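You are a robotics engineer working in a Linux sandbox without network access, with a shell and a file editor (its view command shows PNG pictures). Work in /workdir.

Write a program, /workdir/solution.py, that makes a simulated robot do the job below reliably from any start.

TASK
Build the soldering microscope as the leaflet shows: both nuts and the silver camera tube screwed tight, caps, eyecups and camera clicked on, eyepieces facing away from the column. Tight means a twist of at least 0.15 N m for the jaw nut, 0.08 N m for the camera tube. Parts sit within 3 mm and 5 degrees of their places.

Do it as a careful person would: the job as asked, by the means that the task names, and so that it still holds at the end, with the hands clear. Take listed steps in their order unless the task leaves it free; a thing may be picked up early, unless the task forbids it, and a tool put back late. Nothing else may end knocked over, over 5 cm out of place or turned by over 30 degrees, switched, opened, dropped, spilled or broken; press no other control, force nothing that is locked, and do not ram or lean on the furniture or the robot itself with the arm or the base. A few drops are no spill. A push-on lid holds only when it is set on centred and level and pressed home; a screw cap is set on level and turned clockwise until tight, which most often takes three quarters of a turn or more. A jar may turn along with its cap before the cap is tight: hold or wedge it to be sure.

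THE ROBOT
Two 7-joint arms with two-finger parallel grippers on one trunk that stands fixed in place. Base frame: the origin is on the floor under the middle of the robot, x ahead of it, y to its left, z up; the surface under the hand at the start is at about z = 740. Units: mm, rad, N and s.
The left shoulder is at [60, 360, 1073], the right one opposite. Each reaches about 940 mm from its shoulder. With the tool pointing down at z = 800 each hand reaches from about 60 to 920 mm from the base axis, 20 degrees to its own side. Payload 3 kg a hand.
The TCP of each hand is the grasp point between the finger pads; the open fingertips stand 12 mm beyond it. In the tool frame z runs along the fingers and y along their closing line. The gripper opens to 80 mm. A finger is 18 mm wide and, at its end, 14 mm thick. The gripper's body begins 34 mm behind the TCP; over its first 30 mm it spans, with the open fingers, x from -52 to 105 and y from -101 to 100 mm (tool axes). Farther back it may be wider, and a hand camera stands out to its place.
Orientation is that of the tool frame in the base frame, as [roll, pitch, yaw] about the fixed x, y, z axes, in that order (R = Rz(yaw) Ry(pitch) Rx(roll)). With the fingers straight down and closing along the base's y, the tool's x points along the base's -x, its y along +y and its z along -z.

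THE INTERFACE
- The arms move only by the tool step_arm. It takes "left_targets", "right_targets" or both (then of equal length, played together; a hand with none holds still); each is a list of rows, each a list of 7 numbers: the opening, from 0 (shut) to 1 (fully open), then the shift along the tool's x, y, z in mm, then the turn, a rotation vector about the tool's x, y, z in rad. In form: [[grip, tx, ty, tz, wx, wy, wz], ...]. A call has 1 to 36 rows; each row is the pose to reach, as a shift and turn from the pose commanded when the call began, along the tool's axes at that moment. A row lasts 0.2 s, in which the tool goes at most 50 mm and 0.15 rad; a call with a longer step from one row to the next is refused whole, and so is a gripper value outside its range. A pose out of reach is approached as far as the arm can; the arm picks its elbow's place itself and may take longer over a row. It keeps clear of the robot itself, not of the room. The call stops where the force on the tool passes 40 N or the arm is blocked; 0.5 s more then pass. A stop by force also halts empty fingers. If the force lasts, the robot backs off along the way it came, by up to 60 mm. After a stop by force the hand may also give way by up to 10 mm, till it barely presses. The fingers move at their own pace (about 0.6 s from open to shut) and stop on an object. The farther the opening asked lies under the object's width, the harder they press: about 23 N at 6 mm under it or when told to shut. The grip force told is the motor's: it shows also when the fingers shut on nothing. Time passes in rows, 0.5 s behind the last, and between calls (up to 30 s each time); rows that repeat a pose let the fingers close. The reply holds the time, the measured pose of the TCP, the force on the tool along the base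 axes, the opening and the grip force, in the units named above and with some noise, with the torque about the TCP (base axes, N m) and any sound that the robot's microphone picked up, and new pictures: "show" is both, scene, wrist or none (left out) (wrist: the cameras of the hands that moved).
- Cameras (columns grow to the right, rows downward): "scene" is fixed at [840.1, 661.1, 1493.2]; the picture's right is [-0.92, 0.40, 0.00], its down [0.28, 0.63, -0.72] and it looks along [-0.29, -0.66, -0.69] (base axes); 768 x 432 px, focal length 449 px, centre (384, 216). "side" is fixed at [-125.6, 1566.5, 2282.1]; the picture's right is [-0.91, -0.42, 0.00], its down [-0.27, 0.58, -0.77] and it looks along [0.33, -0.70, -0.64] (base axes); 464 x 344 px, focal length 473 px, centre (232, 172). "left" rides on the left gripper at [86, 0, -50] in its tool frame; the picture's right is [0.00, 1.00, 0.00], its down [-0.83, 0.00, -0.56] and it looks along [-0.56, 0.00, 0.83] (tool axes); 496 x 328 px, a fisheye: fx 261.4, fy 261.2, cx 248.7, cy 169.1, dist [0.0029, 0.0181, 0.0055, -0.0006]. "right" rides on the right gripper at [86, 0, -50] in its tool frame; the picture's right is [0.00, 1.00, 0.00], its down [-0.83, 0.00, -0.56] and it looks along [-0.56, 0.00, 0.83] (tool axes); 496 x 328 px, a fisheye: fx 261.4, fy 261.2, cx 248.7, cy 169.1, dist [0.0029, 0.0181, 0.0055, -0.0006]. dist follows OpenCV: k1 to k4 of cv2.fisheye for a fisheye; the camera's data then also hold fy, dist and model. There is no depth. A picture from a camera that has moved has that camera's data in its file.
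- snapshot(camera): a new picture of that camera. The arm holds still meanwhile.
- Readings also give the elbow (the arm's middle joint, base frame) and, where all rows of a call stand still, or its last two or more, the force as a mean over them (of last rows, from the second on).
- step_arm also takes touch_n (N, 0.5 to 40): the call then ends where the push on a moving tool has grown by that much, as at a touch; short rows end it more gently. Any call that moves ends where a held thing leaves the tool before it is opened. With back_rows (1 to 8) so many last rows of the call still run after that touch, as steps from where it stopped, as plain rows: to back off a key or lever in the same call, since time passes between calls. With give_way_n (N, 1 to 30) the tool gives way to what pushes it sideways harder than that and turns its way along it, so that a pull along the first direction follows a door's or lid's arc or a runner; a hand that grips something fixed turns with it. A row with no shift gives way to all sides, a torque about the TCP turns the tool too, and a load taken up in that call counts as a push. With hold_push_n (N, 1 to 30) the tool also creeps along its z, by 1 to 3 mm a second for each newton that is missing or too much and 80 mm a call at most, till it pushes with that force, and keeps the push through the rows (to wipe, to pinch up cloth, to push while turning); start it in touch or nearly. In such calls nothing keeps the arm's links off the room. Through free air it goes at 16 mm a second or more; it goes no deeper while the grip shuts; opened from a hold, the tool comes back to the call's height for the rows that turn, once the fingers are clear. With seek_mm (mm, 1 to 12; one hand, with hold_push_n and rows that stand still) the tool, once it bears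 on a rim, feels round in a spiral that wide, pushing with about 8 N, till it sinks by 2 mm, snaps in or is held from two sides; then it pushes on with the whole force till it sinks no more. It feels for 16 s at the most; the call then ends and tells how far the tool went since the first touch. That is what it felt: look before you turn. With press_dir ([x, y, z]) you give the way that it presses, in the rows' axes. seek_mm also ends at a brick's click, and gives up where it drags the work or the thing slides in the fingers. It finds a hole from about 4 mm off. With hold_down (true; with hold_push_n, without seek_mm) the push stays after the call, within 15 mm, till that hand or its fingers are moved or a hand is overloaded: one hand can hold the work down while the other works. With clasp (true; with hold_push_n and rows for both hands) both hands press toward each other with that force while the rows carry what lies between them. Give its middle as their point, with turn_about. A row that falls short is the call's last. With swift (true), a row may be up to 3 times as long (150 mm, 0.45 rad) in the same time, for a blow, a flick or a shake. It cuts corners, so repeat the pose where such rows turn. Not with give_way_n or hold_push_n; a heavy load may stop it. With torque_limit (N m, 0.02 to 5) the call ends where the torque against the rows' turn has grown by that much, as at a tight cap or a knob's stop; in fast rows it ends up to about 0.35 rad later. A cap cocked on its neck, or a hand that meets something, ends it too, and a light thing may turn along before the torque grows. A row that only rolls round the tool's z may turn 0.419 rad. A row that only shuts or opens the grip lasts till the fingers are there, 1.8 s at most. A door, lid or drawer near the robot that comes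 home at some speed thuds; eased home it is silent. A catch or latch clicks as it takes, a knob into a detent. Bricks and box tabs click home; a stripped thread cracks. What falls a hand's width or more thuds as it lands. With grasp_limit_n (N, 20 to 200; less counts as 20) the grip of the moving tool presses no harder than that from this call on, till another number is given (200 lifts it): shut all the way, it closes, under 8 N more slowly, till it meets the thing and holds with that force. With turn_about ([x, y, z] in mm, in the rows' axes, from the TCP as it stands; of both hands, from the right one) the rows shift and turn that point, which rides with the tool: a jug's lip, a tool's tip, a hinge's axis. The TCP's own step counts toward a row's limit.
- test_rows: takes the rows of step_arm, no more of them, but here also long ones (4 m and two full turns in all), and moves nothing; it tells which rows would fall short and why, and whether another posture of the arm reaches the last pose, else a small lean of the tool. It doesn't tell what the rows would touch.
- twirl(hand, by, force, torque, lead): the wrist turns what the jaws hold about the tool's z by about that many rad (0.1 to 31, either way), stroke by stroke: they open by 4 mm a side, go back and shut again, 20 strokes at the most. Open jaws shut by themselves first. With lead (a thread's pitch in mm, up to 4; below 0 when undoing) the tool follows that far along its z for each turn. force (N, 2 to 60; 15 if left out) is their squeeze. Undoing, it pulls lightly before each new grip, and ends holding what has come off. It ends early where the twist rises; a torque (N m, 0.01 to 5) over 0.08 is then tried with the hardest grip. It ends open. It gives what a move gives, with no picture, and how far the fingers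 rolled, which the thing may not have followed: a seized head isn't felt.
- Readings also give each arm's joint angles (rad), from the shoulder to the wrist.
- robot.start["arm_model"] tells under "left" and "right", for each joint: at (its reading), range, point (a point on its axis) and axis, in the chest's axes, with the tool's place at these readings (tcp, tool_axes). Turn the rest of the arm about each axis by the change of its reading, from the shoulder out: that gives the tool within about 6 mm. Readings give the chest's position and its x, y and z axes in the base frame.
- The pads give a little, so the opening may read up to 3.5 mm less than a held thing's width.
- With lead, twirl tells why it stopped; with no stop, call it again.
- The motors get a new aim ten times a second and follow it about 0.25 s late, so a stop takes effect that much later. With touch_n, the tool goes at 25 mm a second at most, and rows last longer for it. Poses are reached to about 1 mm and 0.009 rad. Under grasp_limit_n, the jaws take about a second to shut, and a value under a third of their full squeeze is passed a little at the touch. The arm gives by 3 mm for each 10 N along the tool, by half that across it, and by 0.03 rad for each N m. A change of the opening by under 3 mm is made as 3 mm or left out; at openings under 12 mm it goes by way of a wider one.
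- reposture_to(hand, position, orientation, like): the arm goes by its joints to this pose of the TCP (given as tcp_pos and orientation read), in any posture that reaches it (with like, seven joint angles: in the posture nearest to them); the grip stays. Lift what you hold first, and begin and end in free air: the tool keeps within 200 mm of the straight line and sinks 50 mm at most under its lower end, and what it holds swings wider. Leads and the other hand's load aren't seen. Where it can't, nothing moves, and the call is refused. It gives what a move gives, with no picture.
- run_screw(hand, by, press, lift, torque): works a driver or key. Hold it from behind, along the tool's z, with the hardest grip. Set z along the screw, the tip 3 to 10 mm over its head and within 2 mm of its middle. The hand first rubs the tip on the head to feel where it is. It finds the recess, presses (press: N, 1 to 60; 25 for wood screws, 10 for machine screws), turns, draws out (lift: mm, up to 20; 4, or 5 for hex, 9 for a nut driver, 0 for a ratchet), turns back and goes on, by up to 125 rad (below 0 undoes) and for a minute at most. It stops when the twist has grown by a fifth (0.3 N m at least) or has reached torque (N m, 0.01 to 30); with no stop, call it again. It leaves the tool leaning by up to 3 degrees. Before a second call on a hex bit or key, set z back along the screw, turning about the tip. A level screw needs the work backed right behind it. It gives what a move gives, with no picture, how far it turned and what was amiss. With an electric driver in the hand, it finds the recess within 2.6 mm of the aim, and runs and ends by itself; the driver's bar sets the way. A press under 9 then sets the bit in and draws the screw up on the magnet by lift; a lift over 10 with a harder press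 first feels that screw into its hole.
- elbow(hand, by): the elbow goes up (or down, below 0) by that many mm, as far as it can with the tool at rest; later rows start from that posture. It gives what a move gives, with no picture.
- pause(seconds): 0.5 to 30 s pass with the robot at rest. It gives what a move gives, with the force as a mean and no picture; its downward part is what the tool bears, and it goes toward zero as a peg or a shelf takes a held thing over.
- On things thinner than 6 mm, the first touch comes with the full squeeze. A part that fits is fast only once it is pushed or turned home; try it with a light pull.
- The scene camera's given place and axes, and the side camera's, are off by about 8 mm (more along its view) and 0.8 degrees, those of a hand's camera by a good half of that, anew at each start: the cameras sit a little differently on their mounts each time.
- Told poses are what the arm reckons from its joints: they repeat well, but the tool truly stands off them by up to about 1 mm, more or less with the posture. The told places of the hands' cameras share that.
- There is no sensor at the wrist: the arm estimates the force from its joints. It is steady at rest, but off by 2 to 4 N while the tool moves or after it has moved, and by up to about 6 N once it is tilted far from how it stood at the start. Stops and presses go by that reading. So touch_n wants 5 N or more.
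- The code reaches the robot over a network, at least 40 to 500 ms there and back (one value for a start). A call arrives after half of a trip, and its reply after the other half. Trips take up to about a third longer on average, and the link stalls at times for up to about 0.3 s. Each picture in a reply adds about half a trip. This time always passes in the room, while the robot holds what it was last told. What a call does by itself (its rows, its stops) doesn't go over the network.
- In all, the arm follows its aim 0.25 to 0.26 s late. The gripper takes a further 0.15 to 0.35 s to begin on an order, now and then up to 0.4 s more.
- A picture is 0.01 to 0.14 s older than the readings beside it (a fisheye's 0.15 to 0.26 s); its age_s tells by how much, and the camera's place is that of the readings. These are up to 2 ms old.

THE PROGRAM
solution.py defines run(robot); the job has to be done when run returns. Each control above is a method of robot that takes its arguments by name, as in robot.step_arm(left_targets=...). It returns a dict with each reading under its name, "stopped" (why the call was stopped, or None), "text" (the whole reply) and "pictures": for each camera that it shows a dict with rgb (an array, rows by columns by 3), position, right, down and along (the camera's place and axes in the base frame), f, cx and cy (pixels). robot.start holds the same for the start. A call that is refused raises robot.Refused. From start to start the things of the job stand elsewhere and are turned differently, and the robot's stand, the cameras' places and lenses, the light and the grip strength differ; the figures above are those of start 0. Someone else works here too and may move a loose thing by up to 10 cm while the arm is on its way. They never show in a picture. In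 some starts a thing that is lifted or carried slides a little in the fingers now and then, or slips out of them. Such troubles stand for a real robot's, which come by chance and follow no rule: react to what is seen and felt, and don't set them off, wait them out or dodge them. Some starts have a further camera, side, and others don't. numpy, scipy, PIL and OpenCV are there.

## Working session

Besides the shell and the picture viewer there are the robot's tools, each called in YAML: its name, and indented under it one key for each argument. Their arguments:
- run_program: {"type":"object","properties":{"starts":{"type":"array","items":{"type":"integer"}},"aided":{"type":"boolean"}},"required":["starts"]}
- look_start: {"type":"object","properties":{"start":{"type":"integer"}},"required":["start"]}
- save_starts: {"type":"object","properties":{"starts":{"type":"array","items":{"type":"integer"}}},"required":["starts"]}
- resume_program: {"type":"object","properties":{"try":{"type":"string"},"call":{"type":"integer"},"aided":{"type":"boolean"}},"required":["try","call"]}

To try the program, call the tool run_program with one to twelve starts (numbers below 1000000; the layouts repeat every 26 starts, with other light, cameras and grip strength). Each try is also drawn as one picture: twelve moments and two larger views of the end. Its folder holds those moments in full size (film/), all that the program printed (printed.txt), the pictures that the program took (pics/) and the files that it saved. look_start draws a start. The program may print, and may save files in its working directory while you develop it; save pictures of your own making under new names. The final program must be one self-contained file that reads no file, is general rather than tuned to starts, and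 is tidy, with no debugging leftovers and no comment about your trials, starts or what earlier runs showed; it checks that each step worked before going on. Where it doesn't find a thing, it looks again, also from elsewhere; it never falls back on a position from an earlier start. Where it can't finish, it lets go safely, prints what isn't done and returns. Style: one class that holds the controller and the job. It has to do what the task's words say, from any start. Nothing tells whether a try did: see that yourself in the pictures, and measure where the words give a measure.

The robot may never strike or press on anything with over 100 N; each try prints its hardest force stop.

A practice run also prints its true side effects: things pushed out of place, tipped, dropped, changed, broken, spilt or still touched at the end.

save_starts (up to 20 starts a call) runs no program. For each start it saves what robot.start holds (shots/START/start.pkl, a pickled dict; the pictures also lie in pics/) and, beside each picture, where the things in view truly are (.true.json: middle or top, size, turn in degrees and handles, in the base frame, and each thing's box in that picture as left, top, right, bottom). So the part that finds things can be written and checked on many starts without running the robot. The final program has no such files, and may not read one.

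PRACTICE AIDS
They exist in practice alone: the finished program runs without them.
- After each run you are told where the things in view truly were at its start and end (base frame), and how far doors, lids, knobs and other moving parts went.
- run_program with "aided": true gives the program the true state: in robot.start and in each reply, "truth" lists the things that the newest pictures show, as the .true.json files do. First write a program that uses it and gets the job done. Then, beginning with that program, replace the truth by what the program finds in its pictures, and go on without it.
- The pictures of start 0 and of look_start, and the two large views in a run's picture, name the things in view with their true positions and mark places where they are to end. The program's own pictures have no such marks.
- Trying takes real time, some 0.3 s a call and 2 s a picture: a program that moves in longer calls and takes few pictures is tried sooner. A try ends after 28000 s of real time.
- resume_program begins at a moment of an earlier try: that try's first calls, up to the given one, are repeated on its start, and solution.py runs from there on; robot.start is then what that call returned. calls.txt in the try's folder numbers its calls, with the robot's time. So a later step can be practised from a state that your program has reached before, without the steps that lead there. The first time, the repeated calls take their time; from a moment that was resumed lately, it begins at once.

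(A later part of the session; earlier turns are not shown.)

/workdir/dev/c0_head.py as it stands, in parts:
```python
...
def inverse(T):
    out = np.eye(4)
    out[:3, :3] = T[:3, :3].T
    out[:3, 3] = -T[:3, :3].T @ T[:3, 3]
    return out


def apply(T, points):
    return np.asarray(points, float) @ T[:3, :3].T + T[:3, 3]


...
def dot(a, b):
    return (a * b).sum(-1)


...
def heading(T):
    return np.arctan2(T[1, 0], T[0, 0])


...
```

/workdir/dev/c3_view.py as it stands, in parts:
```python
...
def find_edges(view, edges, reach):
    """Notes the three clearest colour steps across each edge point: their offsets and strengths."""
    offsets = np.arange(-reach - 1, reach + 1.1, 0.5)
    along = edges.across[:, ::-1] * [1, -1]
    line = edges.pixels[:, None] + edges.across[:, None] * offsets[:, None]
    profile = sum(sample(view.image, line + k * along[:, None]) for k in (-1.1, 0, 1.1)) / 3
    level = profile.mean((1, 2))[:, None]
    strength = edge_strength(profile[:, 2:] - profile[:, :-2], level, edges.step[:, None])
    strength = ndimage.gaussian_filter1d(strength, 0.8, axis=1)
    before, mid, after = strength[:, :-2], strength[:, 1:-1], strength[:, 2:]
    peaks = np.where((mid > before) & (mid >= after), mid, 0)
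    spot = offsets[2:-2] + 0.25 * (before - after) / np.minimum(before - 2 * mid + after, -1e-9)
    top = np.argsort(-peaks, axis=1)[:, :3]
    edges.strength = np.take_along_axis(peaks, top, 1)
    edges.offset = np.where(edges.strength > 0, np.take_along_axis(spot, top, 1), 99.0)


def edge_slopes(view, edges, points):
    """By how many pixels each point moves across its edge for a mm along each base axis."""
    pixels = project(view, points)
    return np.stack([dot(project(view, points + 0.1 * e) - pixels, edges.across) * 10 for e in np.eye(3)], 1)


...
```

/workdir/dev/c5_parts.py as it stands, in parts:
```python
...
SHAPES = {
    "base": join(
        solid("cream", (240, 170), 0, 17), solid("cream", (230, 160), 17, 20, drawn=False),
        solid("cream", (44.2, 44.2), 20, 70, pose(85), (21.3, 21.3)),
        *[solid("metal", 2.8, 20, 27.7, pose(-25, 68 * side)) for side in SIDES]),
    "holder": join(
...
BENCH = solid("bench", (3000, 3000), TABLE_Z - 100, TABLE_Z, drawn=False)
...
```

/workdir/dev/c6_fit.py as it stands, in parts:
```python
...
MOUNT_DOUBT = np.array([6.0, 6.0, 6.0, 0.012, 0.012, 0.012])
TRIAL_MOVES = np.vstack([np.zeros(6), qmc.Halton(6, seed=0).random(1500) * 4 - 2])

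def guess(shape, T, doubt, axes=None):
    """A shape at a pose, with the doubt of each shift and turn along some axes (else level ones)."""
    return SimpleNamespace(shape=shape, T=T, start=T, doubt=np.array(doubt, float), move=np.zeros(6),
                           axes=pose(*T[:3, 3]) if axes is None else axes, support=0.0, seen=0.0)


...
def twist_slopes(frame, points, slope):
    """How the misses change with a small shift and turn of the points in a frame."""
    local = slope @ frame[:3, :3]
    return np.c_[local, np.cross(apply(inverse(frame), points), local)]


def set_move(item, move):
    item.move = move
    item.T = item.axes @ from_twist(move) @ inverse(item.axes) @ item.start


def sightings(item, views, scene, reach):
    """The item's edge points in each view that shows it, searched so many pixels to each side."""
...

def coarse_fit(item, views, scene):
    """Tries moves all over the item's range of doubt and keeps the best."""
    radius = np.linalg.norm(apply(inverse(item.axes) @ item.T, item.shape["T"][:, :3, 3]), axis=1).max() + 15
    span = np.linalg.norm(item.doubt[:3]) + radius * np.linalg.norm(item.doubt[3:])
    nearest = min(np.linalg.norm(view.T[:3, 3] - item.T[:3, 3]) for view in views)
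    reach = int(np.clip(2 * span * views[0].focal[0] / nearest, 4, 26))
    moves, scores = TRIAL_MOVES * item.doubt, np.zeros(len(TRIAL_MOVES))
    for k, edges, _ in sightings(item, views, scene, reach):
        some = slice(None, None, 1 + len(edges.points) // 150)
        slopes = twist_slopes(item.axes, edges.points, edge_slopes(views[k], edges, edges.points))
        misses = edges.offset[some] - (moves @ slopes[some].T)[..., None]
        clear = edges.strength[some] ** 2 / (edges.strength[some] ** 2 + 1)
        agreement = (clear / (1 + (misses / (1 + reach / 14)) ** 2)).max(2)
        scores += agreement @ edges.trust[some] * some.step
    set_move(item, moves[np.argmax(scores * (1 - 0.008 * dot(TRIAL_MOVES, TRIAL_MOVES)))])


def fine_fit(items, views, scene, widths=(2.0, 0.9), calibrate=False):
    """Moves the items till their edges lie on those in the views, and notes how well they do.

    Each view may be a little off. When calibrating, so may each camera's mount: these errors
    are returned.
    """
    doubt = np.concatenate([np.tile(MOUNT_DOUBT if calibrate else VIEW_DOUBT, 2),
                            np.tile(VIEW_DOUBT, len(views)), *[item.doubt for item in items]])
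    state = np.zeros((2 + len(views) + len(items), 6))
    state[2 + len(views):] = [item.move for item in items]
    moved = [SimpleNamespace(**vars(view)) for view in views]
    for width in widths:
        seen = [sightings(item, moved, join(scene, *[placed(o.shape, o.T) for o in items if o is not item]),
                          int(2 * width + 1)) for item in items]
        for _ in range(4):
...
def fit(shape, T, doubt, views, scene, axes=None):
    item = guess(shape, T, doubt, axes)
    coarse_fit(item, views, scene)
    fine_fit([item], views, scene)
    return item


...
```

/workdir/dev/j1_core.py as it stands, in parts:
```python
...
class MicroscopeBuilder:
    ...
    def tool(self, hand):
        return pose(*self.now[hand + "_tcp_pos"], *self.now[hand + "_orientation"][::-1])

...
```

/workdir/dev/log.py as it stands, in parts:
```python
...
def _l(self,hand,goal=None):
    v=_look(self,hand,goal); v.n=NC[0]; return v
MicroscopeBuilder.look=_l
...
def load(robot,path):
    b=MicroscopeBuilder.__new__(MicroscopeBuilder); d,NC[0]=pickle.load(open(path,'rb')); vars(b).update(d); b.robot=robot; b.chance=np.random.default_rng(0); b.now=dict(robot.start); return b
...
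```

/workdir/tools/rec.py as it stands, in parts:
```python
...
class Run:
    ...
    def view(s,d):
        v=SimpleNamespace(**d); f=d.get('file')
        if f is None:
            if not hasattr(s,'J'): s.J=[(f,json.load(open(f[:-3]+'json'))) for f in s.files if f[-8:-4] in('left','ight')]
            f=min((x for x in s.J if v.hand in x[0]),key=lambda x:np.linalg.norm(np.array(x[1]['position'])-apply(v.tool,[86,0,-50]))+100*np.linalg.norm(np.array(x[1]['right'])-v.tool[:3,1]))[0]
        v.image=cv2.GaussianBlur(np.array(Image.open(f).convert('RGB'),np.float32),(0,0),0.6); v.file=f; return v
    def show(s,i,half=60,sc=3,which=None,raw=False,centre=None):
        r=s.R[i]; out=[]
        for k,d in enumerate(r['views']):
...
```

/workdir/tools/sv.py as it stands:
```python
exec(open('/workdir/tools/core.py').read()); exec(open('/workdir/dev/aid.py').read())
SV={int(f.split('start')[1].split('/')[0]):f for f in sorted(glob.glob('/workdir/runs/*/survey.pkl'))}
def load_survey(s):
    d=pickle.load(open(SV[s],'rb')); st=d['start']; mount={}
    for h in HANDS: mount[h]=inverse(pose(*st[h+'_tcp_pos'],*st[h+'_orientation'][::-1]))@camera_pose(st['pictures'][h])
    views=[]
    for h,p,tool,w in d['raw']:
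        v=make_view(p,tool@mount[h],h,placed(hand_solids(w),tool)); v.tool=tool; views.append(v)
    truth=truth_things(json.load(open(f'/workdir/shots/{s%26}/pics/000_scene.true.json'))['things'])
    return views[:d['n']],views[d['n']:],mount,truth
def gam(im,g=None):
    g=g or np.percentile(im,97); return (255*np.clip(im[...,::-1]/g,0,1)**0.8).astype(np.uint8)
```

View /tmp/o.png

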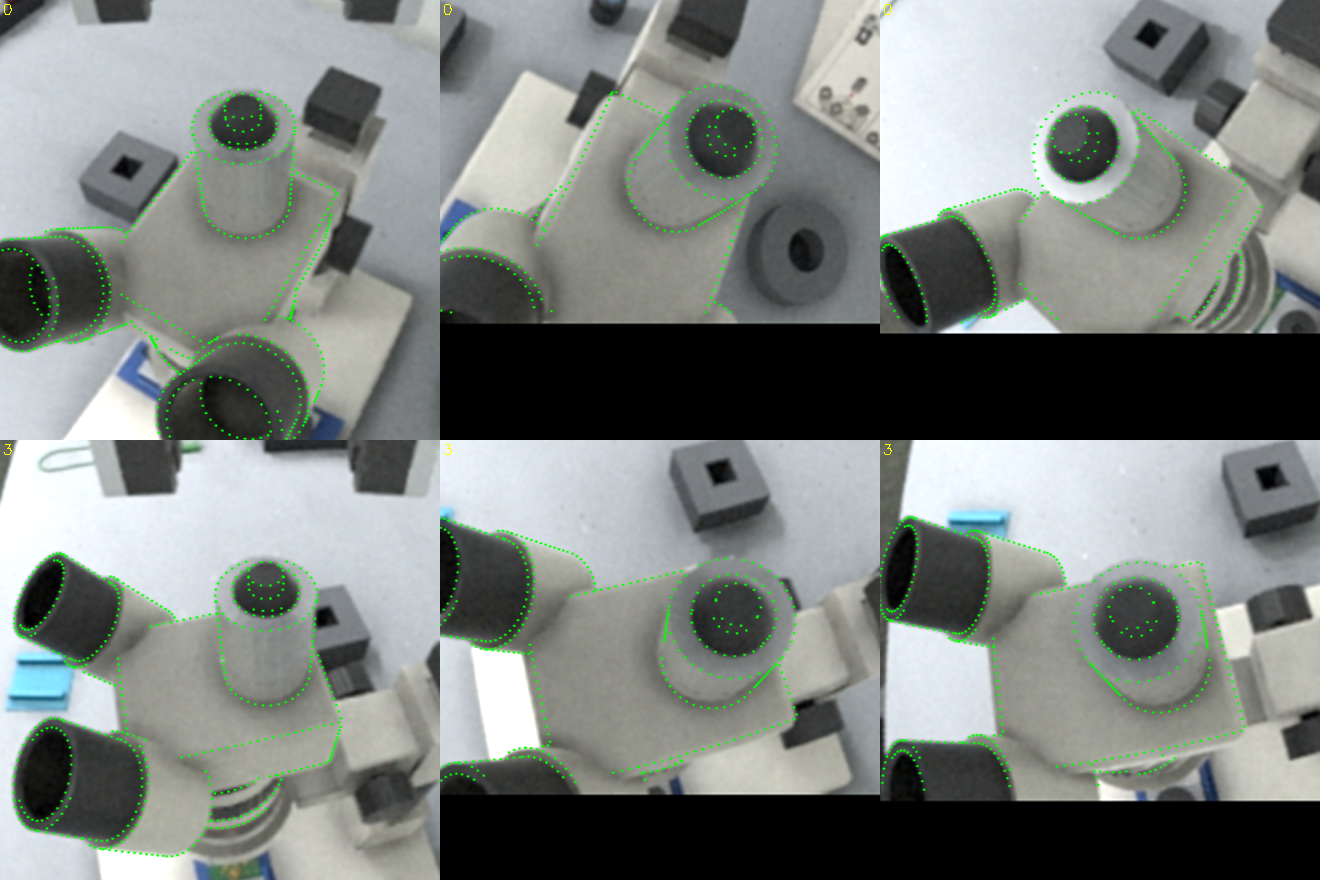

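```bash
cd /workdir; cp dev/c6_fit.py /tmp/c6_old.py; python - <<'EOF'
p='dev/c6_fit.py'; s=open(p).read()
a=s.index('def coarse_fit'); b=s.index('def fine_fit')
s=s[:a]+'''def coarse_fit(item, views, scene):
    """Tries moves all over the item's range of doubt, improves the best few and keeps the best."""
    radius = np.linalg.norm(apply(inverse(item.axes) @ item.T, item.shape["T"][:, :3, 3]), axis=1).max() + 15
    span = np.linalg.norm(item.doubt[:3]) + radius * np.linalg.norm(item.doubt[3:])
    nearest = min(np.linalg.norm(view.T[:3, 3] - item.axes[:3, 3]) for view in views)
    reach = int(np.clip(2 * span * views[0].focal[0] / nearest, 4, 26))
    rows = [np.c_[twist_slopes(item.axes, e.points, edge_slopes(views[k], e, e.points)) * item.doubt,
                  e.trust, e.offset, e.strength ** 2 / (e.strength ** 2 + 1)]
            for k, e, _ in sightings(item, views, scene, reach)]
    if not rows:
        return
    rows = np.vstack(rows).astype(np.float32)
    rows = rows[::1 + len(rows) // 450]
    slopes, trust, (offsets, clear) = rows[:, :6], rows[:, 6], np.split(rows[:, 7:], 2, 1)

    def judge(moves, width):
        misses = offsets - (moves.astype(np.float32) @ slopes.T)[..., None]
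        agreement = clear / (1 + (misses / width) ** 2)
        return agreement.max(2) @ trust * (1 - 0.008 * dot(moves, moves)), misses, agreement

    moves = TRIAL_MOVES[np.r_[0, np.argsort(-judge(TRIAL_MOVES, 1 + reach / 10)[0])[:20]]]
    for width in np.geomspace(1 + reach / 8, 1, 9):
        _, misses, agreement = judge(moves, width)
        best = agreement.argmax(2)[..., None]
        weights = np.take_along_axis(agreement, best, 2) ** 2 * trust[:, None] / width ** 2
        pull = (weights * np.take_along_axis(misses, best, 2))[..., 0] @ slopes - moves
        moves = moves + np.linalg.solve(slopes.T @ (weights * slopes) + np.eye(6), pull[..., None])[..., 0]
    set_move(item, moves[judge(moves, 1.0)[0].argmax()] * item.doubt)


'''+s[b:]
s=s.replace("random(1500)","random(1000)")
open(p,'w').write(s)
p='dev/c3_view.py'; s=open(p).read()
s=s.replace('"""Notes the three clearest colour steps','"""Notes the four clearest colour steps').replace("axis=1)[:, :3]","axis=1)[:, :4]")
open(p,'w').write(s)
EOF
cat > tools/refit.py <<'EOF'
exec(open('/workdir/tools/rec.py').read())
def refit(r,i,doubt=None,shape=None):
    rr=r.R[i]; V=[r.view(d) for d in rr['views']]
    return fit(rr['shape'] if shape is None else shape,rr['T0'],rr['doubt'] if doubt is None else doubt,V,rr['scene'],rr['axes']),V
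EOF
cat > /tmp/v.py <<'EOF'
exec(open('/workdir/tools/refit.py').read())
for n in ('017','015','014'):
    r=Run(n); o=[]; t0=time.time()
    for i,rr in enumerate(r.R):
        it,V=refit(r,i)
        if abs(it.support-rr['support'])>0.02: o.append(f"{i}:{rr['kind']} {rr['support']:.2f}>{it.support:.2f}")
    print(n,len(r.R),round(time.time()-t0),o)
r=Run('017')
for i in (0,1,3,4):
    it,V=refit(r,i,[3,3,3,.03,.03,.05]); print(i,it.support,it.move*[1,1,1,57,57,57])
EOF
python /tmp/v.py
```

```text
017 6 2 ['0:head 0.15>0.17']
015 24 3 ['13:tube 0.26>0.30']
014 48 10 ['14:ring 0.34>0.04', '15:ring 0.36>0.07', '38:head 0.32>0.05', '39:head 0.32>0.07']
0 0.18061147705757513 [-0.56 -0.66 -4.03 -0.32  0.88  0.42]
1 0.14904052254609715 [-0.47  0.16 -2.05  0.29  2.93 -0.01]
3 0.1715844818441906 [ 0.9  -0.12 -5.54 -0.57  0.03  0.35]
4 0.24392783796627596 [ 1.1  -0.61 -3.62 -0.45  0.19  0.33]
```

```bash
cd /workdir; python - <<'EOF'
p='dev/log.py'; s=open(p).read()
s=s.replace("v.n=NC[0]; return v","v.n=NC[0]; v.key=float(v.image[::37,::41].sum()); return v")
open(p,'w').write(s)
p='tools/rec.py'; s=open(p).read()
s=s.replace("            f=min((x","            fs=sorted((x").replace("""-v.tool[:3,1]))[0]
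""","""-v.tool[:3,1]))
            f=fs[0][0]
            if 'key' in d: f=min((x[0] for x in fs[:4]),key=lambda f:abs(cv2.GaussianBlur(np.array(Image.open(f).convert('RGB'),np.float32),(0,0),0.6)[::37,::41].sum()-d['key']))
""")
open(p,'w').write(s)
EOF
cat > /tmp/v.py <<'EOF'
exec(open('/workdir/tools/refit.py').read())
r=Run('017'); rr=r.R[3]; V=[r.view(d) for d in rr['views']]; print(rr['axes'][:3,3],[v.file[-13:] for v in V],[v.T[:3,3] for v in V],[v.tool[:3,3] for v in V])
H0=pickle.load(open('/tmp/H.pkl','rb')); print(H0[:3,3],H0[:2,2]*57)
for vs in ([0],[1],[2],[0,1,2]):
  for sc in (BENCH,rr['scene']):
    H=guess(SHAPES['head'],H0,[2,2,1,.02,.02,.03]); fine_fit([H],[V[k] for k in vs],sc,(4,2,1)); print(vs,round(H.support,2),H.T[:3,3],H.T[:2,2]*57,heading(H.T)*57.3)
EOF
python /tmp/v.py; grep -B4 -A1 '\[3\]' runs/017_start0/trace.txt | cut -c1-150
```

```text
[557.07 -29.65 892.46] ['501_right.png', '502_right.png', '503_right.png'] [array([ 549.02, -118.7 , 1128.59]), array([ 540.92,  -55.1 , 1128.79]), array([ 579.92,  -63.5 , 1130.09])] [array([ 569.3,  -30.1, 1075.1]), array([ 561.2,   33.5, 1075.3]), array([ 600.2,   25.1, 1076.6])]
[555.47 -30.08 893.71] [-1.27  0.15]
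[0] 0.4 [555.06 -29.71 893.34] [-1.16 -0.29] 3.038094025983827
[0] 0.46 [555.15 -29.51 893.29] [-1.23 -0.33] 3.0662784546090305
[1] 0.28 [554.65 -30.43 893.42] [-0.95  0.02] 3.1692137229767483
[1] 0.39 [554.66 -30.15 893.36] [-0.96 -0.16] 3.0955919627967465
[2] 0.29 [557.19 -30.73 894.51] [-2.05  0.22] 3.2198891625155754
[2] 0.34 [556.64 -30.46 894.03] [-1.9   0.03] 2.9773790561964786
[0, 1, 2] 0.32 [555.28 -29.91 893.44] [-1.26 -0.23] 3.0550004417572008
[0, 1, 2] 0.4 [555.22 -29.74 893.34] [-1.25 -0.3 ] 3.039138095424537
  #442 step_ r ['show'] p=[ 569.3  -30.1 1075.1] F=[ 2.4 -1.2 -2. ] Tz=-0.08 w=36.3 t=1052.6 
  #443 step_ r ['show'] p=[ 561.2   33.5 1075.3] F=[-0.1 -1.  -0.6] Tz=-0.14 w=36.3 t=1054.9 
  #444 step_ r ['show'] p=[ 600.2   25.1 1076.6] F=[ 0.6 -0.7 -0.9] Tz=0.03 w=36.3 t=1056.7 
  #445 step_ r [] p=[ 569.1  -30.6 1075. ] F=[ 0.7 -0.6  0.3] Tz=-0.14 w=36.3 t=1058.2 
  [3] locate head sup 0.15 seen 394 move [ 1.24 -0.69 -4.14 -0.55 -0.05  0.17] err [0.77 0.67 0.41]
  [4] locate tube sup 0.21 seen 230 move [ 0.57 -0.97 -3.42 -0.61  0.74  0.  ] err [0.98 0.93 0.6 ]
```

```bash
cd /workdir; wc -l dev/*.py tools/*; ls runs
```

```text
    14 dev/aid.py
    82 dev/c0_head.py
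    85 dev/c1_kin.py
   163 dev/c2_solid.py
   133 dev/c3_view.py
    51 dev/c4_hand.py
   178 dev/c5_parts.py
   127 dev/c6_fit.py
   111 dev/c7_search.py
    66 dev/c8_plan.py
    52 dev/dims.py
    15 dev/e1.py
    41 dev/e2.py
    58 dev/e3.py
    39 dev/e4.py
    22 dev/e5.py
   182 dev/j1_core.py
   103 dev/j2_see.py
    41 dev/j3_plan.py
   164 dev/j4_hands.py
    41 dev/lib0.py
    38 dev/log.py
    24 dev/r1.py
   101 tools/ba.py
     3 tools/build.sh
    21 tools/core.py
    18 tools/crops.py
    27 tools/dimfit.py
    33 tools/geo.py
    31 tools/mock.py
    16 tools/mont.py
    22 tools/rec.py
     4 tools/refit.py
    12 tools/sv.py
     6 tools/up.py
  2124 total
003_start0
004_start0
005_start19
006_start3
007_start0
007_start1
008_start15
008_start19
008_start2
008_start22
008_start24
008_start3
008_start4
008_start5
008_start6
008_start7
008_start8
008_start9
009_start0
010_start0
011_start0
012_start0
013_start0
014_start0
015_start0
016_start0
017_start0
```

```bash
cd /workdir; cat dev/c0_head.py dev/c1_kin.py dev/c2_solid.py dev/c3_view.py
```

```text
"""Builds the soldering microscope with two arms, guided by the hand cameras."""

from types import SimpleNamespace

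import cv2
import numpy as np
from scipy import ndimage
from scipy.sparse import csgraph
from scipy.spatial.transform import Rotation
from scipy.stats import qmc

PI = np.pi
DEG = PI / 180
TABLE_Z = 740.0
HANDS = ("left", "right")


# ---------------------------------------------------------------- poses

def pose(x=0.0, y=0.0, z=0.0, yaw=0.0, pitch=0.0, roll=0.0):
    """A 4 x 4 pose with R = Rz(yaw) Ry(pitch) Rx(roll)."""
    cy, sy, cp, sp = np.cos(yaw), np.sin(yaw), np.cos(pitch), np.sin(pitch)
    cr, sr = np.cos(roll), np.sin(roll)
    return np.array([[cy * cp, cy * sp * sr - sy * cr, cy * sp * cr + sy * sr, x],
                     [sy * cp, sy * sp * sr + cy * cr, sy * sp * cr - cy * sr, y],
                     [-sp, cp * sr, cp * cr, z],
                     [0.0, 0.0, 0.0, 1.0]])


def inverse(T):
    out = np.eye(4)
    out[:3, :3] = T[:3, :3].T
    out[:3, 3] = -T[:3, :3].T @ T[:3, 3]
    return out


def apply(T, points):
    return np.asarray(points, float) @ T[:3, :3].T + T[:3, 3]


def from_twist(twist):
    """The pose for a shift and a rotation vector."""
    T = np.eye(4)
    T[:3, :3] = Rotation.from_rotvec(twist[3:]).as_matrix()
    T[:3, 3] = twist[:3]
    return T


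def to_twist(T):
    return np.r_[T[:3, 3], Rotation.from_matrix(T[:3, :3]).as_rotvec()]


def shifted(T, shift):
    """The pose moved along the base axes."""
    out = T.copy()
    out[:3, 3] += shift
    return out


def unit(v):
    v = np.asarray(v, float)
    return v / (np.linalg.norm(v, axis=-1, keepdims=True) + 1e-12)


def dot(a, b):
    return (a * b).sum(-1)


def wrap(angle, period=2 * PI):
    return (angle + period / 2) % period - period / 2


def heading(T):
    return np.arctan2(T[1, 0], T[0, 0])


def angle_between(a, b):
    return np.arccos(np.clip(dot(unit(a), unit(b)), -1, 1))


TOOL_DOWN = pose(pitch=PI)


# ---------------------------------------------------------------- arm kinematics

def read_arm(model, chest):
    """The joint axes and the tool of one arm in the base frame."""
    tool = np.eye(4)
    u, _, vt = np.linalg.svd(np.array(model["tool_axes"], float).T)
    tool[:3, :3] = u @ vt
    tool[:3, 3] = np.add(model["tcp"], chest)
    return SimpleNamespace(at=np.array(model["at"]), limits=np.array(model["range"]),
                           point=np.add(model["point"], chest), axis=unit(model["axis"]),
                           tool=tool)


def turn_matrices(axis, angles):
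    K = np.cross(np.eye(3), axis)
    angles = np.asarray(angles)[..., None, None]
    return np.eye(3) + np.sin(angles) * K + (1 - np.cos(angles)) * (K @ K)


def rotate(R, v):
    return (R @ np.asarray(v)[..., None])[..., 0]


def turn_between(axis, a, b):
    """The angle about the axis that takes a to b."""
    return np.arctan2(np.cross(a, b) @ axis, dot(a, b) - (a @ axis) * (b @ axis))


def two_turns(first, second, a, b, sign):
    """Angles with turn(first) turn(second) a = b, or nan where there are none."""
    k = first @ second
    alpha = (k * (a @ second) - b @ first) / (k * k - 1)
    beta = (k * (b @ first) - a @ second) / (k * k - 1)
    square = (dot(a, a) - alpha ** 2 - beta ** 2 - 2 * alpha * beta * k) / (1 - k * k)
    gamma = sign * np.sqrt(np.where(square >= 0, square, np.nan))
    mid = alpha[:, None] * first + beta[:, None] * second + gamma[:, None] * np.cross(first, second)
    return turn_between(first, mid, b), turn_between(second, a, mid)


def arm_postures(arm, T, step=0.03):
    """All joint angles that reach the tool pose, sampled along the last joint."""
    axis, shoulder, wrist = arm.axis, arm.point[0], arm.point[4]
    G = T @ inverse(arm.tool)
    a7 = np.arange(*arm.limits[6], step) - arm.at[6]
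    back7 = turn_matrices(axis[6], -a7)
    R6 = G[:3, :3] @ back7
    wrist_now = apply(G, rotate(back7, wrist - arm.point[6]) + arm.point[6])
    u, v = wrist - arm.point[3], shoulder - arm.point[3]
    u, v = u - axis[3] * (u @ axis[3]), v - axis[3] * (v @ axis[3])
    cosine = (u @ u + v @ v - dot(wrist_now - shoulder, wrist_now - shoulder)) / (
        2 * np.linalg.norm(u) * np.linalg.norm(v))
    near = np.flatnonzero(abs(cosine) < 1)
    pick = np.tile(near, 4)
    signs = np.repeat([[1, 1], [1, -1], [-1, 1], [-1, -1]], len(near), axis=0)
    folded = turn_between(axis[3], u, v)
    a4 = folded - np.sign(folded) * np.arccos(cosine[pick])
    R4 = turn_matrices(axis[3], a4)
    before = rotate(R6[pick].transpose(0, 2, 1), shoulder - wrist_now[pick])
    after = rotate(R4.transpose(0, 2, 1), shoulder - arm.point[3]) + arm.point[3] - wrist
    a5, a6 = two_turns(axis[4], axis[5], before, after, signs[:, 0])
    R3 = R6[pick] @ (R4 @ turn_matrices(axis[4], a5) @ turn_matrices(axis[5], a6)).transpose(0, 2, 1)
    a1, a2 = two_turns(axis[0], axis[1], np.tile(axis[2], (len(pick), 1)), R3 @ axis[2], signs[:, 1])
    rest = (turn_matrices(axis[0], a1) @ turn_matrices(axis[1], a2)).transpose(0, 2, 1) @ R3
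    a3 = turn_between(axis[2], axis[1], rest @ axis[1])
    q = np.stack([a1, a2, a3, a4, a5, a6, a7[pick]], 1) + arm.at
    q = arm.limits.mean(1) + wrap(q - arm.limits.mean(1))
    return q[((q > arm.limits[:, 0]) & (q < arm.limits[:, 1])).all(1)]


def arm_links(arm, q):
    """Points and axes of the joints, and the tool poses, for rows of joint angles."""
    q = np.atleast_2d(q)
    R, t = np.tile(np.eye(3), (len(q), 1, 1)), np.zeros((len(q), 3))
    points, axes = [], []
    for j in range(7):
        points.append(R @ arm.point[j] + t)
        axes.append(R @ arm.axis[j])
        R = R @ turn_matrices(arm.axis[j], q[:, j] - arm.at[j])
        t = points[-1] - R @ arm.point[j]
    tools = np.tile(np.eye(4), (len(q), 1, 1))
    tools[:, :3, :3] = R @ arm.tool[:3, :3]
    tools[:, :3, 3] = R @ arm.tool[:3, 3] + t
    return np.stack(points, 1), np.stack(axes, 1), tools


# ---------------------------------------------------------------- solids

SOLID = np.dtype([("T", float, (4, 4)), ("half", float, 3), ("round", bool), ("bore", float, 2),
                  ("round_bore", bool), ("colour", float, 3), ("vague", bool), ("drawn", bool)])

# Colours are relative to the bench top. Metal mirrors its surroundings, so its colour is vague.
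COLOURS = {
    "bench": (1.0, 1.0, 1.0), "cream": (1.6, 1.52, 1.3), "white": (1.65, 1.6, 1.45),
    "black": (0.34, 0.33, 0.31), "foam": (0.52, 0.51, 0.49), "blue": (0.25, 0.45, 0.95),
    "cyan": (0.3, 0.95, 1.1), "green": (0.3, 0.7, 0.35), "red": (1.3, 0.25, 0.22),
    "glass": (0.42, 0.66, 0.85), "metal": (1.15, 1.15, 1.1), "unknown": (1.0, 1.0, 1.0),
}


def solid(colour, outer, z0, z1, at=None, bore=None, drawn=True):
    """A rod (outer is a radius) or a block (outer is two widths), perhaps with a bore."""
    s = np.zeros(1, SOLID)
    s["T"] = (np.eye(4) if at is None else at) @ pose(z=(z0 + z1) / 2)
    s["round"] = np.isscalar(outer)
    s["half"][0, :2] = outer if np.isscalar(outer) else np.divide(outer, 2)
    s["half"][0, 2] = (z1 - z0) / 2
    if bore is not None:
        s["round_bore"] = np.isscalar(bore)
        s["bore"] = bore if np.isscalar(bore) else np.divide(bore, 2)
    s["colour"] = COLOURS[colour]
    s["vague"] = colour in ("metal", "unknown")
    s["drawn"] = drawn
    return s


def join(*shapes):
    return np.concatenate([np.zeros(0, SOLID), *shapes])


def placed(shape, T):
    out = shape.copy()
    out["T"] = T @ shape["T"]
    return out


def prism_span(o, d, half, is_round):
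    """Where rays enter and leave endless upright prisms."""
    low, high = (-half - o) / d, (half - o) / d
    enter, leave = np.minimum(low, high).max(1), np.maximum(low, high).min(1)
    a, b = dot(d, d), dot(o, d)
    square = b * b - a * (dot(o, o) - half[:, 0] ** 2)
    root = np.where(square > 0, np.sqrt(abs(square)), -1e6)
    return np.where(is_round, (-b - root) / a, enter), np.where(is_round, (-b + root) / a, leave)


def cast(solids, origin, rays):
    """For each ray the distance, the solid, its surface normal and whether that is in a bore."""
    centre = solids["T"][:, :3, 3] - origin
    along = rays @ centre.T
    reach = dot(solids["half"], solids["half"])
    ray, which = np.nonzero((dot(centre, centre) - along ** 2 < reach) & (along > -np.sqrt(reach)))
    R = solids["T"][which, :3, :3]
    half, bore = solids["half"][which], solids["bore"][which]
    o = -np.einsum("nji,nj->ni", R, centre[which])
    d = np.einsum("nji,nj->ni", R, rays[ray]) + 1e-9
    enter, leave = prism_span(o[:, :2], d[:, :2], half[:, :2], solids["round"][which])
    low, high = (-half[:, 2] - o[:, 2]) / d[:, 2], (half[:, 2] - o[:, 2]) / d[:, 2]
    on_end = np.minimum(low, high) > enter
    enter, leave = np.maximum(enter, np.minimum(low, high)), np.minimum(leave, np.maximum(low, high))
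    bore_in, bore_out = prism_span(o[:, :2], d[:, :2], bore, solids["round_bore"][which])
    in_bore = (bore[:, 0] > 0) & (bore_in < enter) & (enter < bore_out)
    enter = np.where(in_bore, bore_out, enter)
    hits = np.flatnonzero((enter < leave) & (enter > 0))
    hits = hits[np.argsort(-enter[hits])]
    first = np.full(len(rays), -1)
    first[ray[hits]] = hits
    found, k = first >= 0, first[first >= 0]
    spot = o[k, :2] + d[k, :2] * enter[k, None]
    is_round = np.where(in_bore[k], solids["round_bore"][which[k]], solids["round"][which[k]])
    share = abs(spot) / np.where(in_bore[k, None], bore[k], half[k, :2])
    wall = np.where(is_round[:, None], unit(spot), np.sign(spot) * (share >= share[:, ::-1]))
    local = np.c_[np.where(in_bore[k, None], -wall, wall), np.zeros(len(k))]
    ends = on_end[k] & ~in_bore[k]
    local[ends] = -np.sign(d[k][ends, 2:]) * [0, 0, 1]
    depth, index = np.full(len(rays), 1e5), np.full(len(rays), -1)
    normal, inside = np.zeros((len(rays), 3)), np.zeros(len(rays), bool)
    depth[found], index[found], inside[found] = enter[k], which[k], in_bore[k]
    normal[found] = np.einsum("nij,nj->ni", R[k], local)
    return depth, index, normal, inside


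def shade(solids, origin, rays):
    """The expected colour along each ray, whether it is vague, and the distance."""
    depth, index, normal, inside = cast(solids, origin, rays)
    light = (0.7 + 0.3 * normal[:, 2]) * np.where(inside, 0.6, 1.0)
    return solids["colour"][index] * light[:, None], solids["vague"][index] | (index < 0), depth


def distances(solids, points):
    """The signed distance of each point from the nearest solid; bores count as filled."""
    points = np.asarray(points, float)
    best = np.full(points.shape[:-1], 1e3)
    low, high = points.reshape(-1, 3).min(0), points.reshape(-1, 3).max(0)
    centre = solids["T"][:, :3, 3]
    extent = np.einsum("nij,nj->ni", abs(solids["T"][:, :3, :3]), solids["half"])
    for s in solids[((centre - extent < high + 130) & (centre + extent > low - 130)).all(1)]:
        x, y, z = np.moveaxis(abs((points - s["T"][:3, 3]) @ s["T"][:3, :3]), -1, 0)
        z = z - s["half"][2]
        if s["round"]:
            x, y = np.hypot(x, y) - s["half"][0], -1e3
        else:
            x, y = x - s["half"][0], y - s["half"][1]
        outside = np.sqrt(np.maximum(x, 0) ** 2 + np.maximum(y, 0) ** 2 + np.maximum(z, 0) ** 2)
        best = np.minimum(best, outside + np.minimum(np.maximum(np.maximum(x, y), z), 0))
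    return best


def rim_points(half, is_round, spacing):
    """Points on the outline of a cross-section, scaled to unit size, and their tangents."""
    if is_round:
        count = max(10, int(2 * PI * half[0] / spacing))
        a = np.arange(count) * 2 * PI / count
        return np.c_[np.cos(a), np.sin(a)], np.c_[-np.sin(a), np.cos(a)]
    points, tangents = [], []
    for k in (0, 1):
        run = spread(half[k], spacing)
        for side in (-1, 1):
            points.append(np.roll(np.c_[run, np.full(len(run), side)], k, 1))
            tangents.append(np.tile(np.roll([1.0, 0.0], k), (len(run), 1)))
    return np.vstack(points), np.vstack(tangents)


def spread(half, spacing):
    count = int(np.clip(2 * half / spacing, 1, 30))
    return (np.arange(count) + 0.5) * 2 / count - 1


def edge_points(solids, eye, spacing):
    """Points on the edges and outlines of solids as seen from the eye, and their tangents."""
    points, tangents, source = [], [], []
    for k, s in enumerate(solids):
        if not s["drawn"]:
            continue
        seen_from = apply(inverse(s["T"]), eye)
        sections = [(s["half"][:2], s["round"])]
        if s["bore"][0] > 0:
            sections.append((s["bore"], s["round_bore"]))
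        for is_bore, (half, is_round) in enumerate(sections):
            rim, along = rim_points(half, is_round, spacing)
            ends = (-1, 1) if s["half"][2] > 0.3 else (np.sign(seen_from[2]),)
            spots = [np.c_[rim, np.full(len(rim), end)] for end in ends]
            ways = [np.c_[along, np.zeros(len(rim))] for _ in ends]
            corners = [(-1, -1), (-1, 1), (1, -1), (1, 1)]
            if is_round:
                off = np.arccos(min(1.0, half[0] / (np.hypot(*seen_from[:2]) + 1e-9)))
                a = np.arctan2(seen_from[1], seen_from[0]) + np.array([-off, off])
                corners = np.c_[np.cos(a), np.sin(a)]
            if not is_bore and s["half"][2] > 1.2:
                run = spread(s["half"][2], spacing)
                spots += [np.c_[np.tile(corner, (len(run), 1)), run] for corner in corners]
                ways += [np.tile([0.0, 0.0, 1.0], (len(run), 1)) for _ in corners]
            spots = np.vstack(spots)
            points.append(apply(s["T"], spots * np.r_[half, s["half"][2]]))
            tangents.append(np.vstack(ways) @ s["T"][:3, :3].T)
            source.append(np.c_[spots, np.full(len(spots), k), np.full(len(spots), is_bore)])
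    return np.vstack(points), np.vstack(tangents), np.vstack(source)


# ---------------------------------------------------------------- pictures

def camera_pose(picture):
    T = np.eye(4)
    u, _, vt = np.linalg.svd(np.array([picture["right"], picture["down"], picture["along"]], float).T)
    T[:3, :3], T[:3, 3] = u @ vt, picture["position"]
    return T


def make_view(picture, T, hand=None, blockers=None):
    """A picture with its camera's pose, and the solids that rode with that camera."""
    rgb = np.asarray(picture["rgb"], np.float32)
    return SimpleNamespace(
        image=cv2.GaussianBlur(rgb, (0, 0), 0.6), T=T, hand=hand,
        blockers=join() if blockers is None else blockers,
        focal=np.array([picture["f"], picture.get("fy", picture["f"])], float),
        centre=np.array([picture["cx"], picture["cy"]], float), lens=picture.get("dist"))


def changed_view(view, blockers, move=np.eye(4)):
    """The view with more things in the way, and moved together with them."""
    out = SimpleNamespace(**vars(view))
    out.T, out.blockers = move @ view.T, placed(join(view.blockers, blockers), move)
    return out


def lens_gain(lens, angle):
    t = angle * angle
    return 1 + t * (lens[0] + t * (lens[1] + t * (lens[2] + t * lens[3])))


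def project(view, points):
    """The pixels at which points of the base frame appear."""
    q = (points - view.T[:3, 3]) @ view.T[:3, :3]
    if view.lens is None:
        scale = 1 / np.maximum(q[..., 2], 1e-3)
    else:
        radius = np.hypot(q[..., 0], q[..., 1]) + 1e-9
        angle = np.minimum(np.arctan2(radius, q[..., 2]), 1.5)
        scale = angle * lens_gain(view.lens, angle) / radius
    return q[..., :2] * scale[..., None] * view.focal + view.centre


def pixel_rays(view, pixels):
    """The directions in the base frame along which pixels look."""
    flat = (pixels - view.centre) / view.focal
    if view.lens is None:
        return unit(np.concatenate([flat, np.ones_like(flat[..., :1])], -1)) @ view.T[:3, :3].T
    radius = np.linalg.norm(flat, axis=-1, keepdims=True) + 1e-9
    angle = radius
    for _ in range(5):
        angle = radius / lens_gain(view.lens, angle)
    return np.concatenate([flat / radius * np.sin(angle), np.cos(angle)], -1) @ view.T[:3, :3].T


def in_picture(view, pixels, margin=3):
    size = np.array(view.image.shape[1::-1])
    return ((pixels > margin) & (pixels < size - 1 - margin)).all(-1)


def sample(image, pixels):
    flat = pixels.reshape(len(pixels), -1, 2).astype(np.float32)
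    values = cv2.remap(image, flat, None, cv2.INTER_LINEAR, borderMode=cv2.BORDER_REPLICATE)
    return values.reshape(pixels.shape[:-1] + image.shape[2:])


def visible_edges(view, solids, others, pitch=3.5):
    """The edge points that the view should show clearly, with the colour step across each."""
    eye = view.T[:3, 3]
    spacing = pitch * np.linalg.norm(solids["T"][:, :3, 3].mean(0) - eye) / view.focal[0]
    points, tangents, source = edge_points(solids, eye, spacing)
    scene = join(solids, others, view.blockers)
    pixels = project(view, points)
    way = project(view, points + 0.2 * tangents) - pixels
    far = np.linalg.norm(points - eye, axis=1)
    keep = in_picture(view, pixels, 5) & (np.linalg.norm(way, axis=1) > 0.06 * view.focal[0] / far)
    keep[keep] = cast(scene, eye, unit(points[keep] - eye))[0] > far[keep] - 1.0
    points, pixels, far, source, tangents = points[keep], pixels[keep], far[keep], source[keep], tangents[keep]
    across = unit(way[keep])[:, ::-1] * [1, -1]
    probes = pixels[:, None] + across[:, None] * np.array([-2.6, -0.5, 0.5, 2.6])[:, None]
    colour, vague, depth = shade(scene, eye, pixel_rays(view, probes.reshape(-1, 2)))
    colour, vague, depth = colour.reshape(-1, 4, 3), vague.reshape(-1, 4), depth.reshape(-1, 4)
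    steps = np.linalg.norm(np.diff(colour, axis=1), axis=2)
    unsure = vague[:, 1] | vague[:, 2]
    jump = abs(depth[:, 1] - depth[:, 2]) > 4
    contrast = np.where(unsure & (jump | (steps[:, 1] > 0.05)), np.maximum(steps[:, 1], 0.3), steps[:, 1])
    trust = np.clip(contrast / 0.6, 0, 1) * np.clip(1.3 - steps[:, ::2].max(1) / (contrast + 1e-6), 0, 1)
    trust = np.where(jump & (contrast < 0.15), 0.12, trust)
    trust *= np.where(jump | (points[:, 2] > TABLE_Z + 1.5), 1.0, 0.3)
    keep = (trust > 0.1) & (depth.min(1) > far - 25)
    step = unit(colour[:, 2] - colour[:, 1]) * (steps[:, 1] > np.where(unsure, 0.9, 0.3))[:, None]
    return SimpleNamespace(points=points[keep], pixels=pixels[keep], across=across[keep],
                           tangents=tangents[keep], step=step[keep], trust=trust[keep], source=source[keep])


def edge_strength(change, level, step):
    """How clearly a change of colour shows an expected step (of any kind, if that is zero)."""
    size = np.where(step.any(-1), dot(change, step), 0.8 * np.sqrt(dot(change, change)))
    return np.maximum(size, 0) / (0.05 * level + 3.0)


def find_edges(view, edges, reach):
    """Notes the four clearest colour steps across each edge point: their offsets and strengths."""
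    offsets = np.arange(-reach - 1, reach + 1.1, 0.5)
    along = edges.across[:, ::-1] * [1, -1]
    line = edges.pixels[:, None] + edges.across[:, None] * offsets[:, None]
    profile = sum(sample(view.image, line + k * along[:, None]) for k in (-1.1, 0, 1.1)) / 3
    level = profile.mean((1, 2))[:, None]
    strength = edge_strength(profile[:, 2:] - profile[:, :-2], level, edges.step[:, None])
    strength = ndimage.gaussian_filter1d(strength, 0.8, axis=1)
    before, mid, after = strength[:, :-2], strength[:, 1:-1], strength[:, 2:]
    peaks = np.where((mid > before) & (mid >= after), mid, 0)
    spot = offsets[2:-2] + 0.25 * (before - after) / np.minimum(before - 2 * mid + after, -1e-9)
    top = np.argsort(-peaks, axis=1)[:, :4]
    edges.strength = np.take_along_axis(peaks, top, 1)
    edges.offset = np.where(edges.strength > 0, np.take_along_axis(spot, top, 1), 99.0)


def edge_slopes(view, edges, points):
    """By how many pixels each point moves across its edge for a mm along each base axis."""
    pixels = project(view, points)
    return np.stack([dot(project(view, points + 0.1 * e) - pixels, edges.across) * 10 for e in np.eye(3)], 1)


def match_edges(view, edges, points, width):
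    """Each point's miss in pixels, and its weight."""
    misses = edges.offset - dot(project(view, points) - edges.pixels, edges.across)[:, None]
    clear = edges.strength ** 2 / (edges.strength ** 2 + 1)
    weights = clear * edges.strength / (edges.strength.max(1, keepdims=True) + 1e-6)
    weights = weights / (1 + (misses / width) ** 2) ** 2
    best = weights.argmax(1)[:, None]
    return np.take_along_axis(misses, best, 1)[:, 0], np.take_along_axis(weights, best, 1)[:, 0] * edges.trust
```

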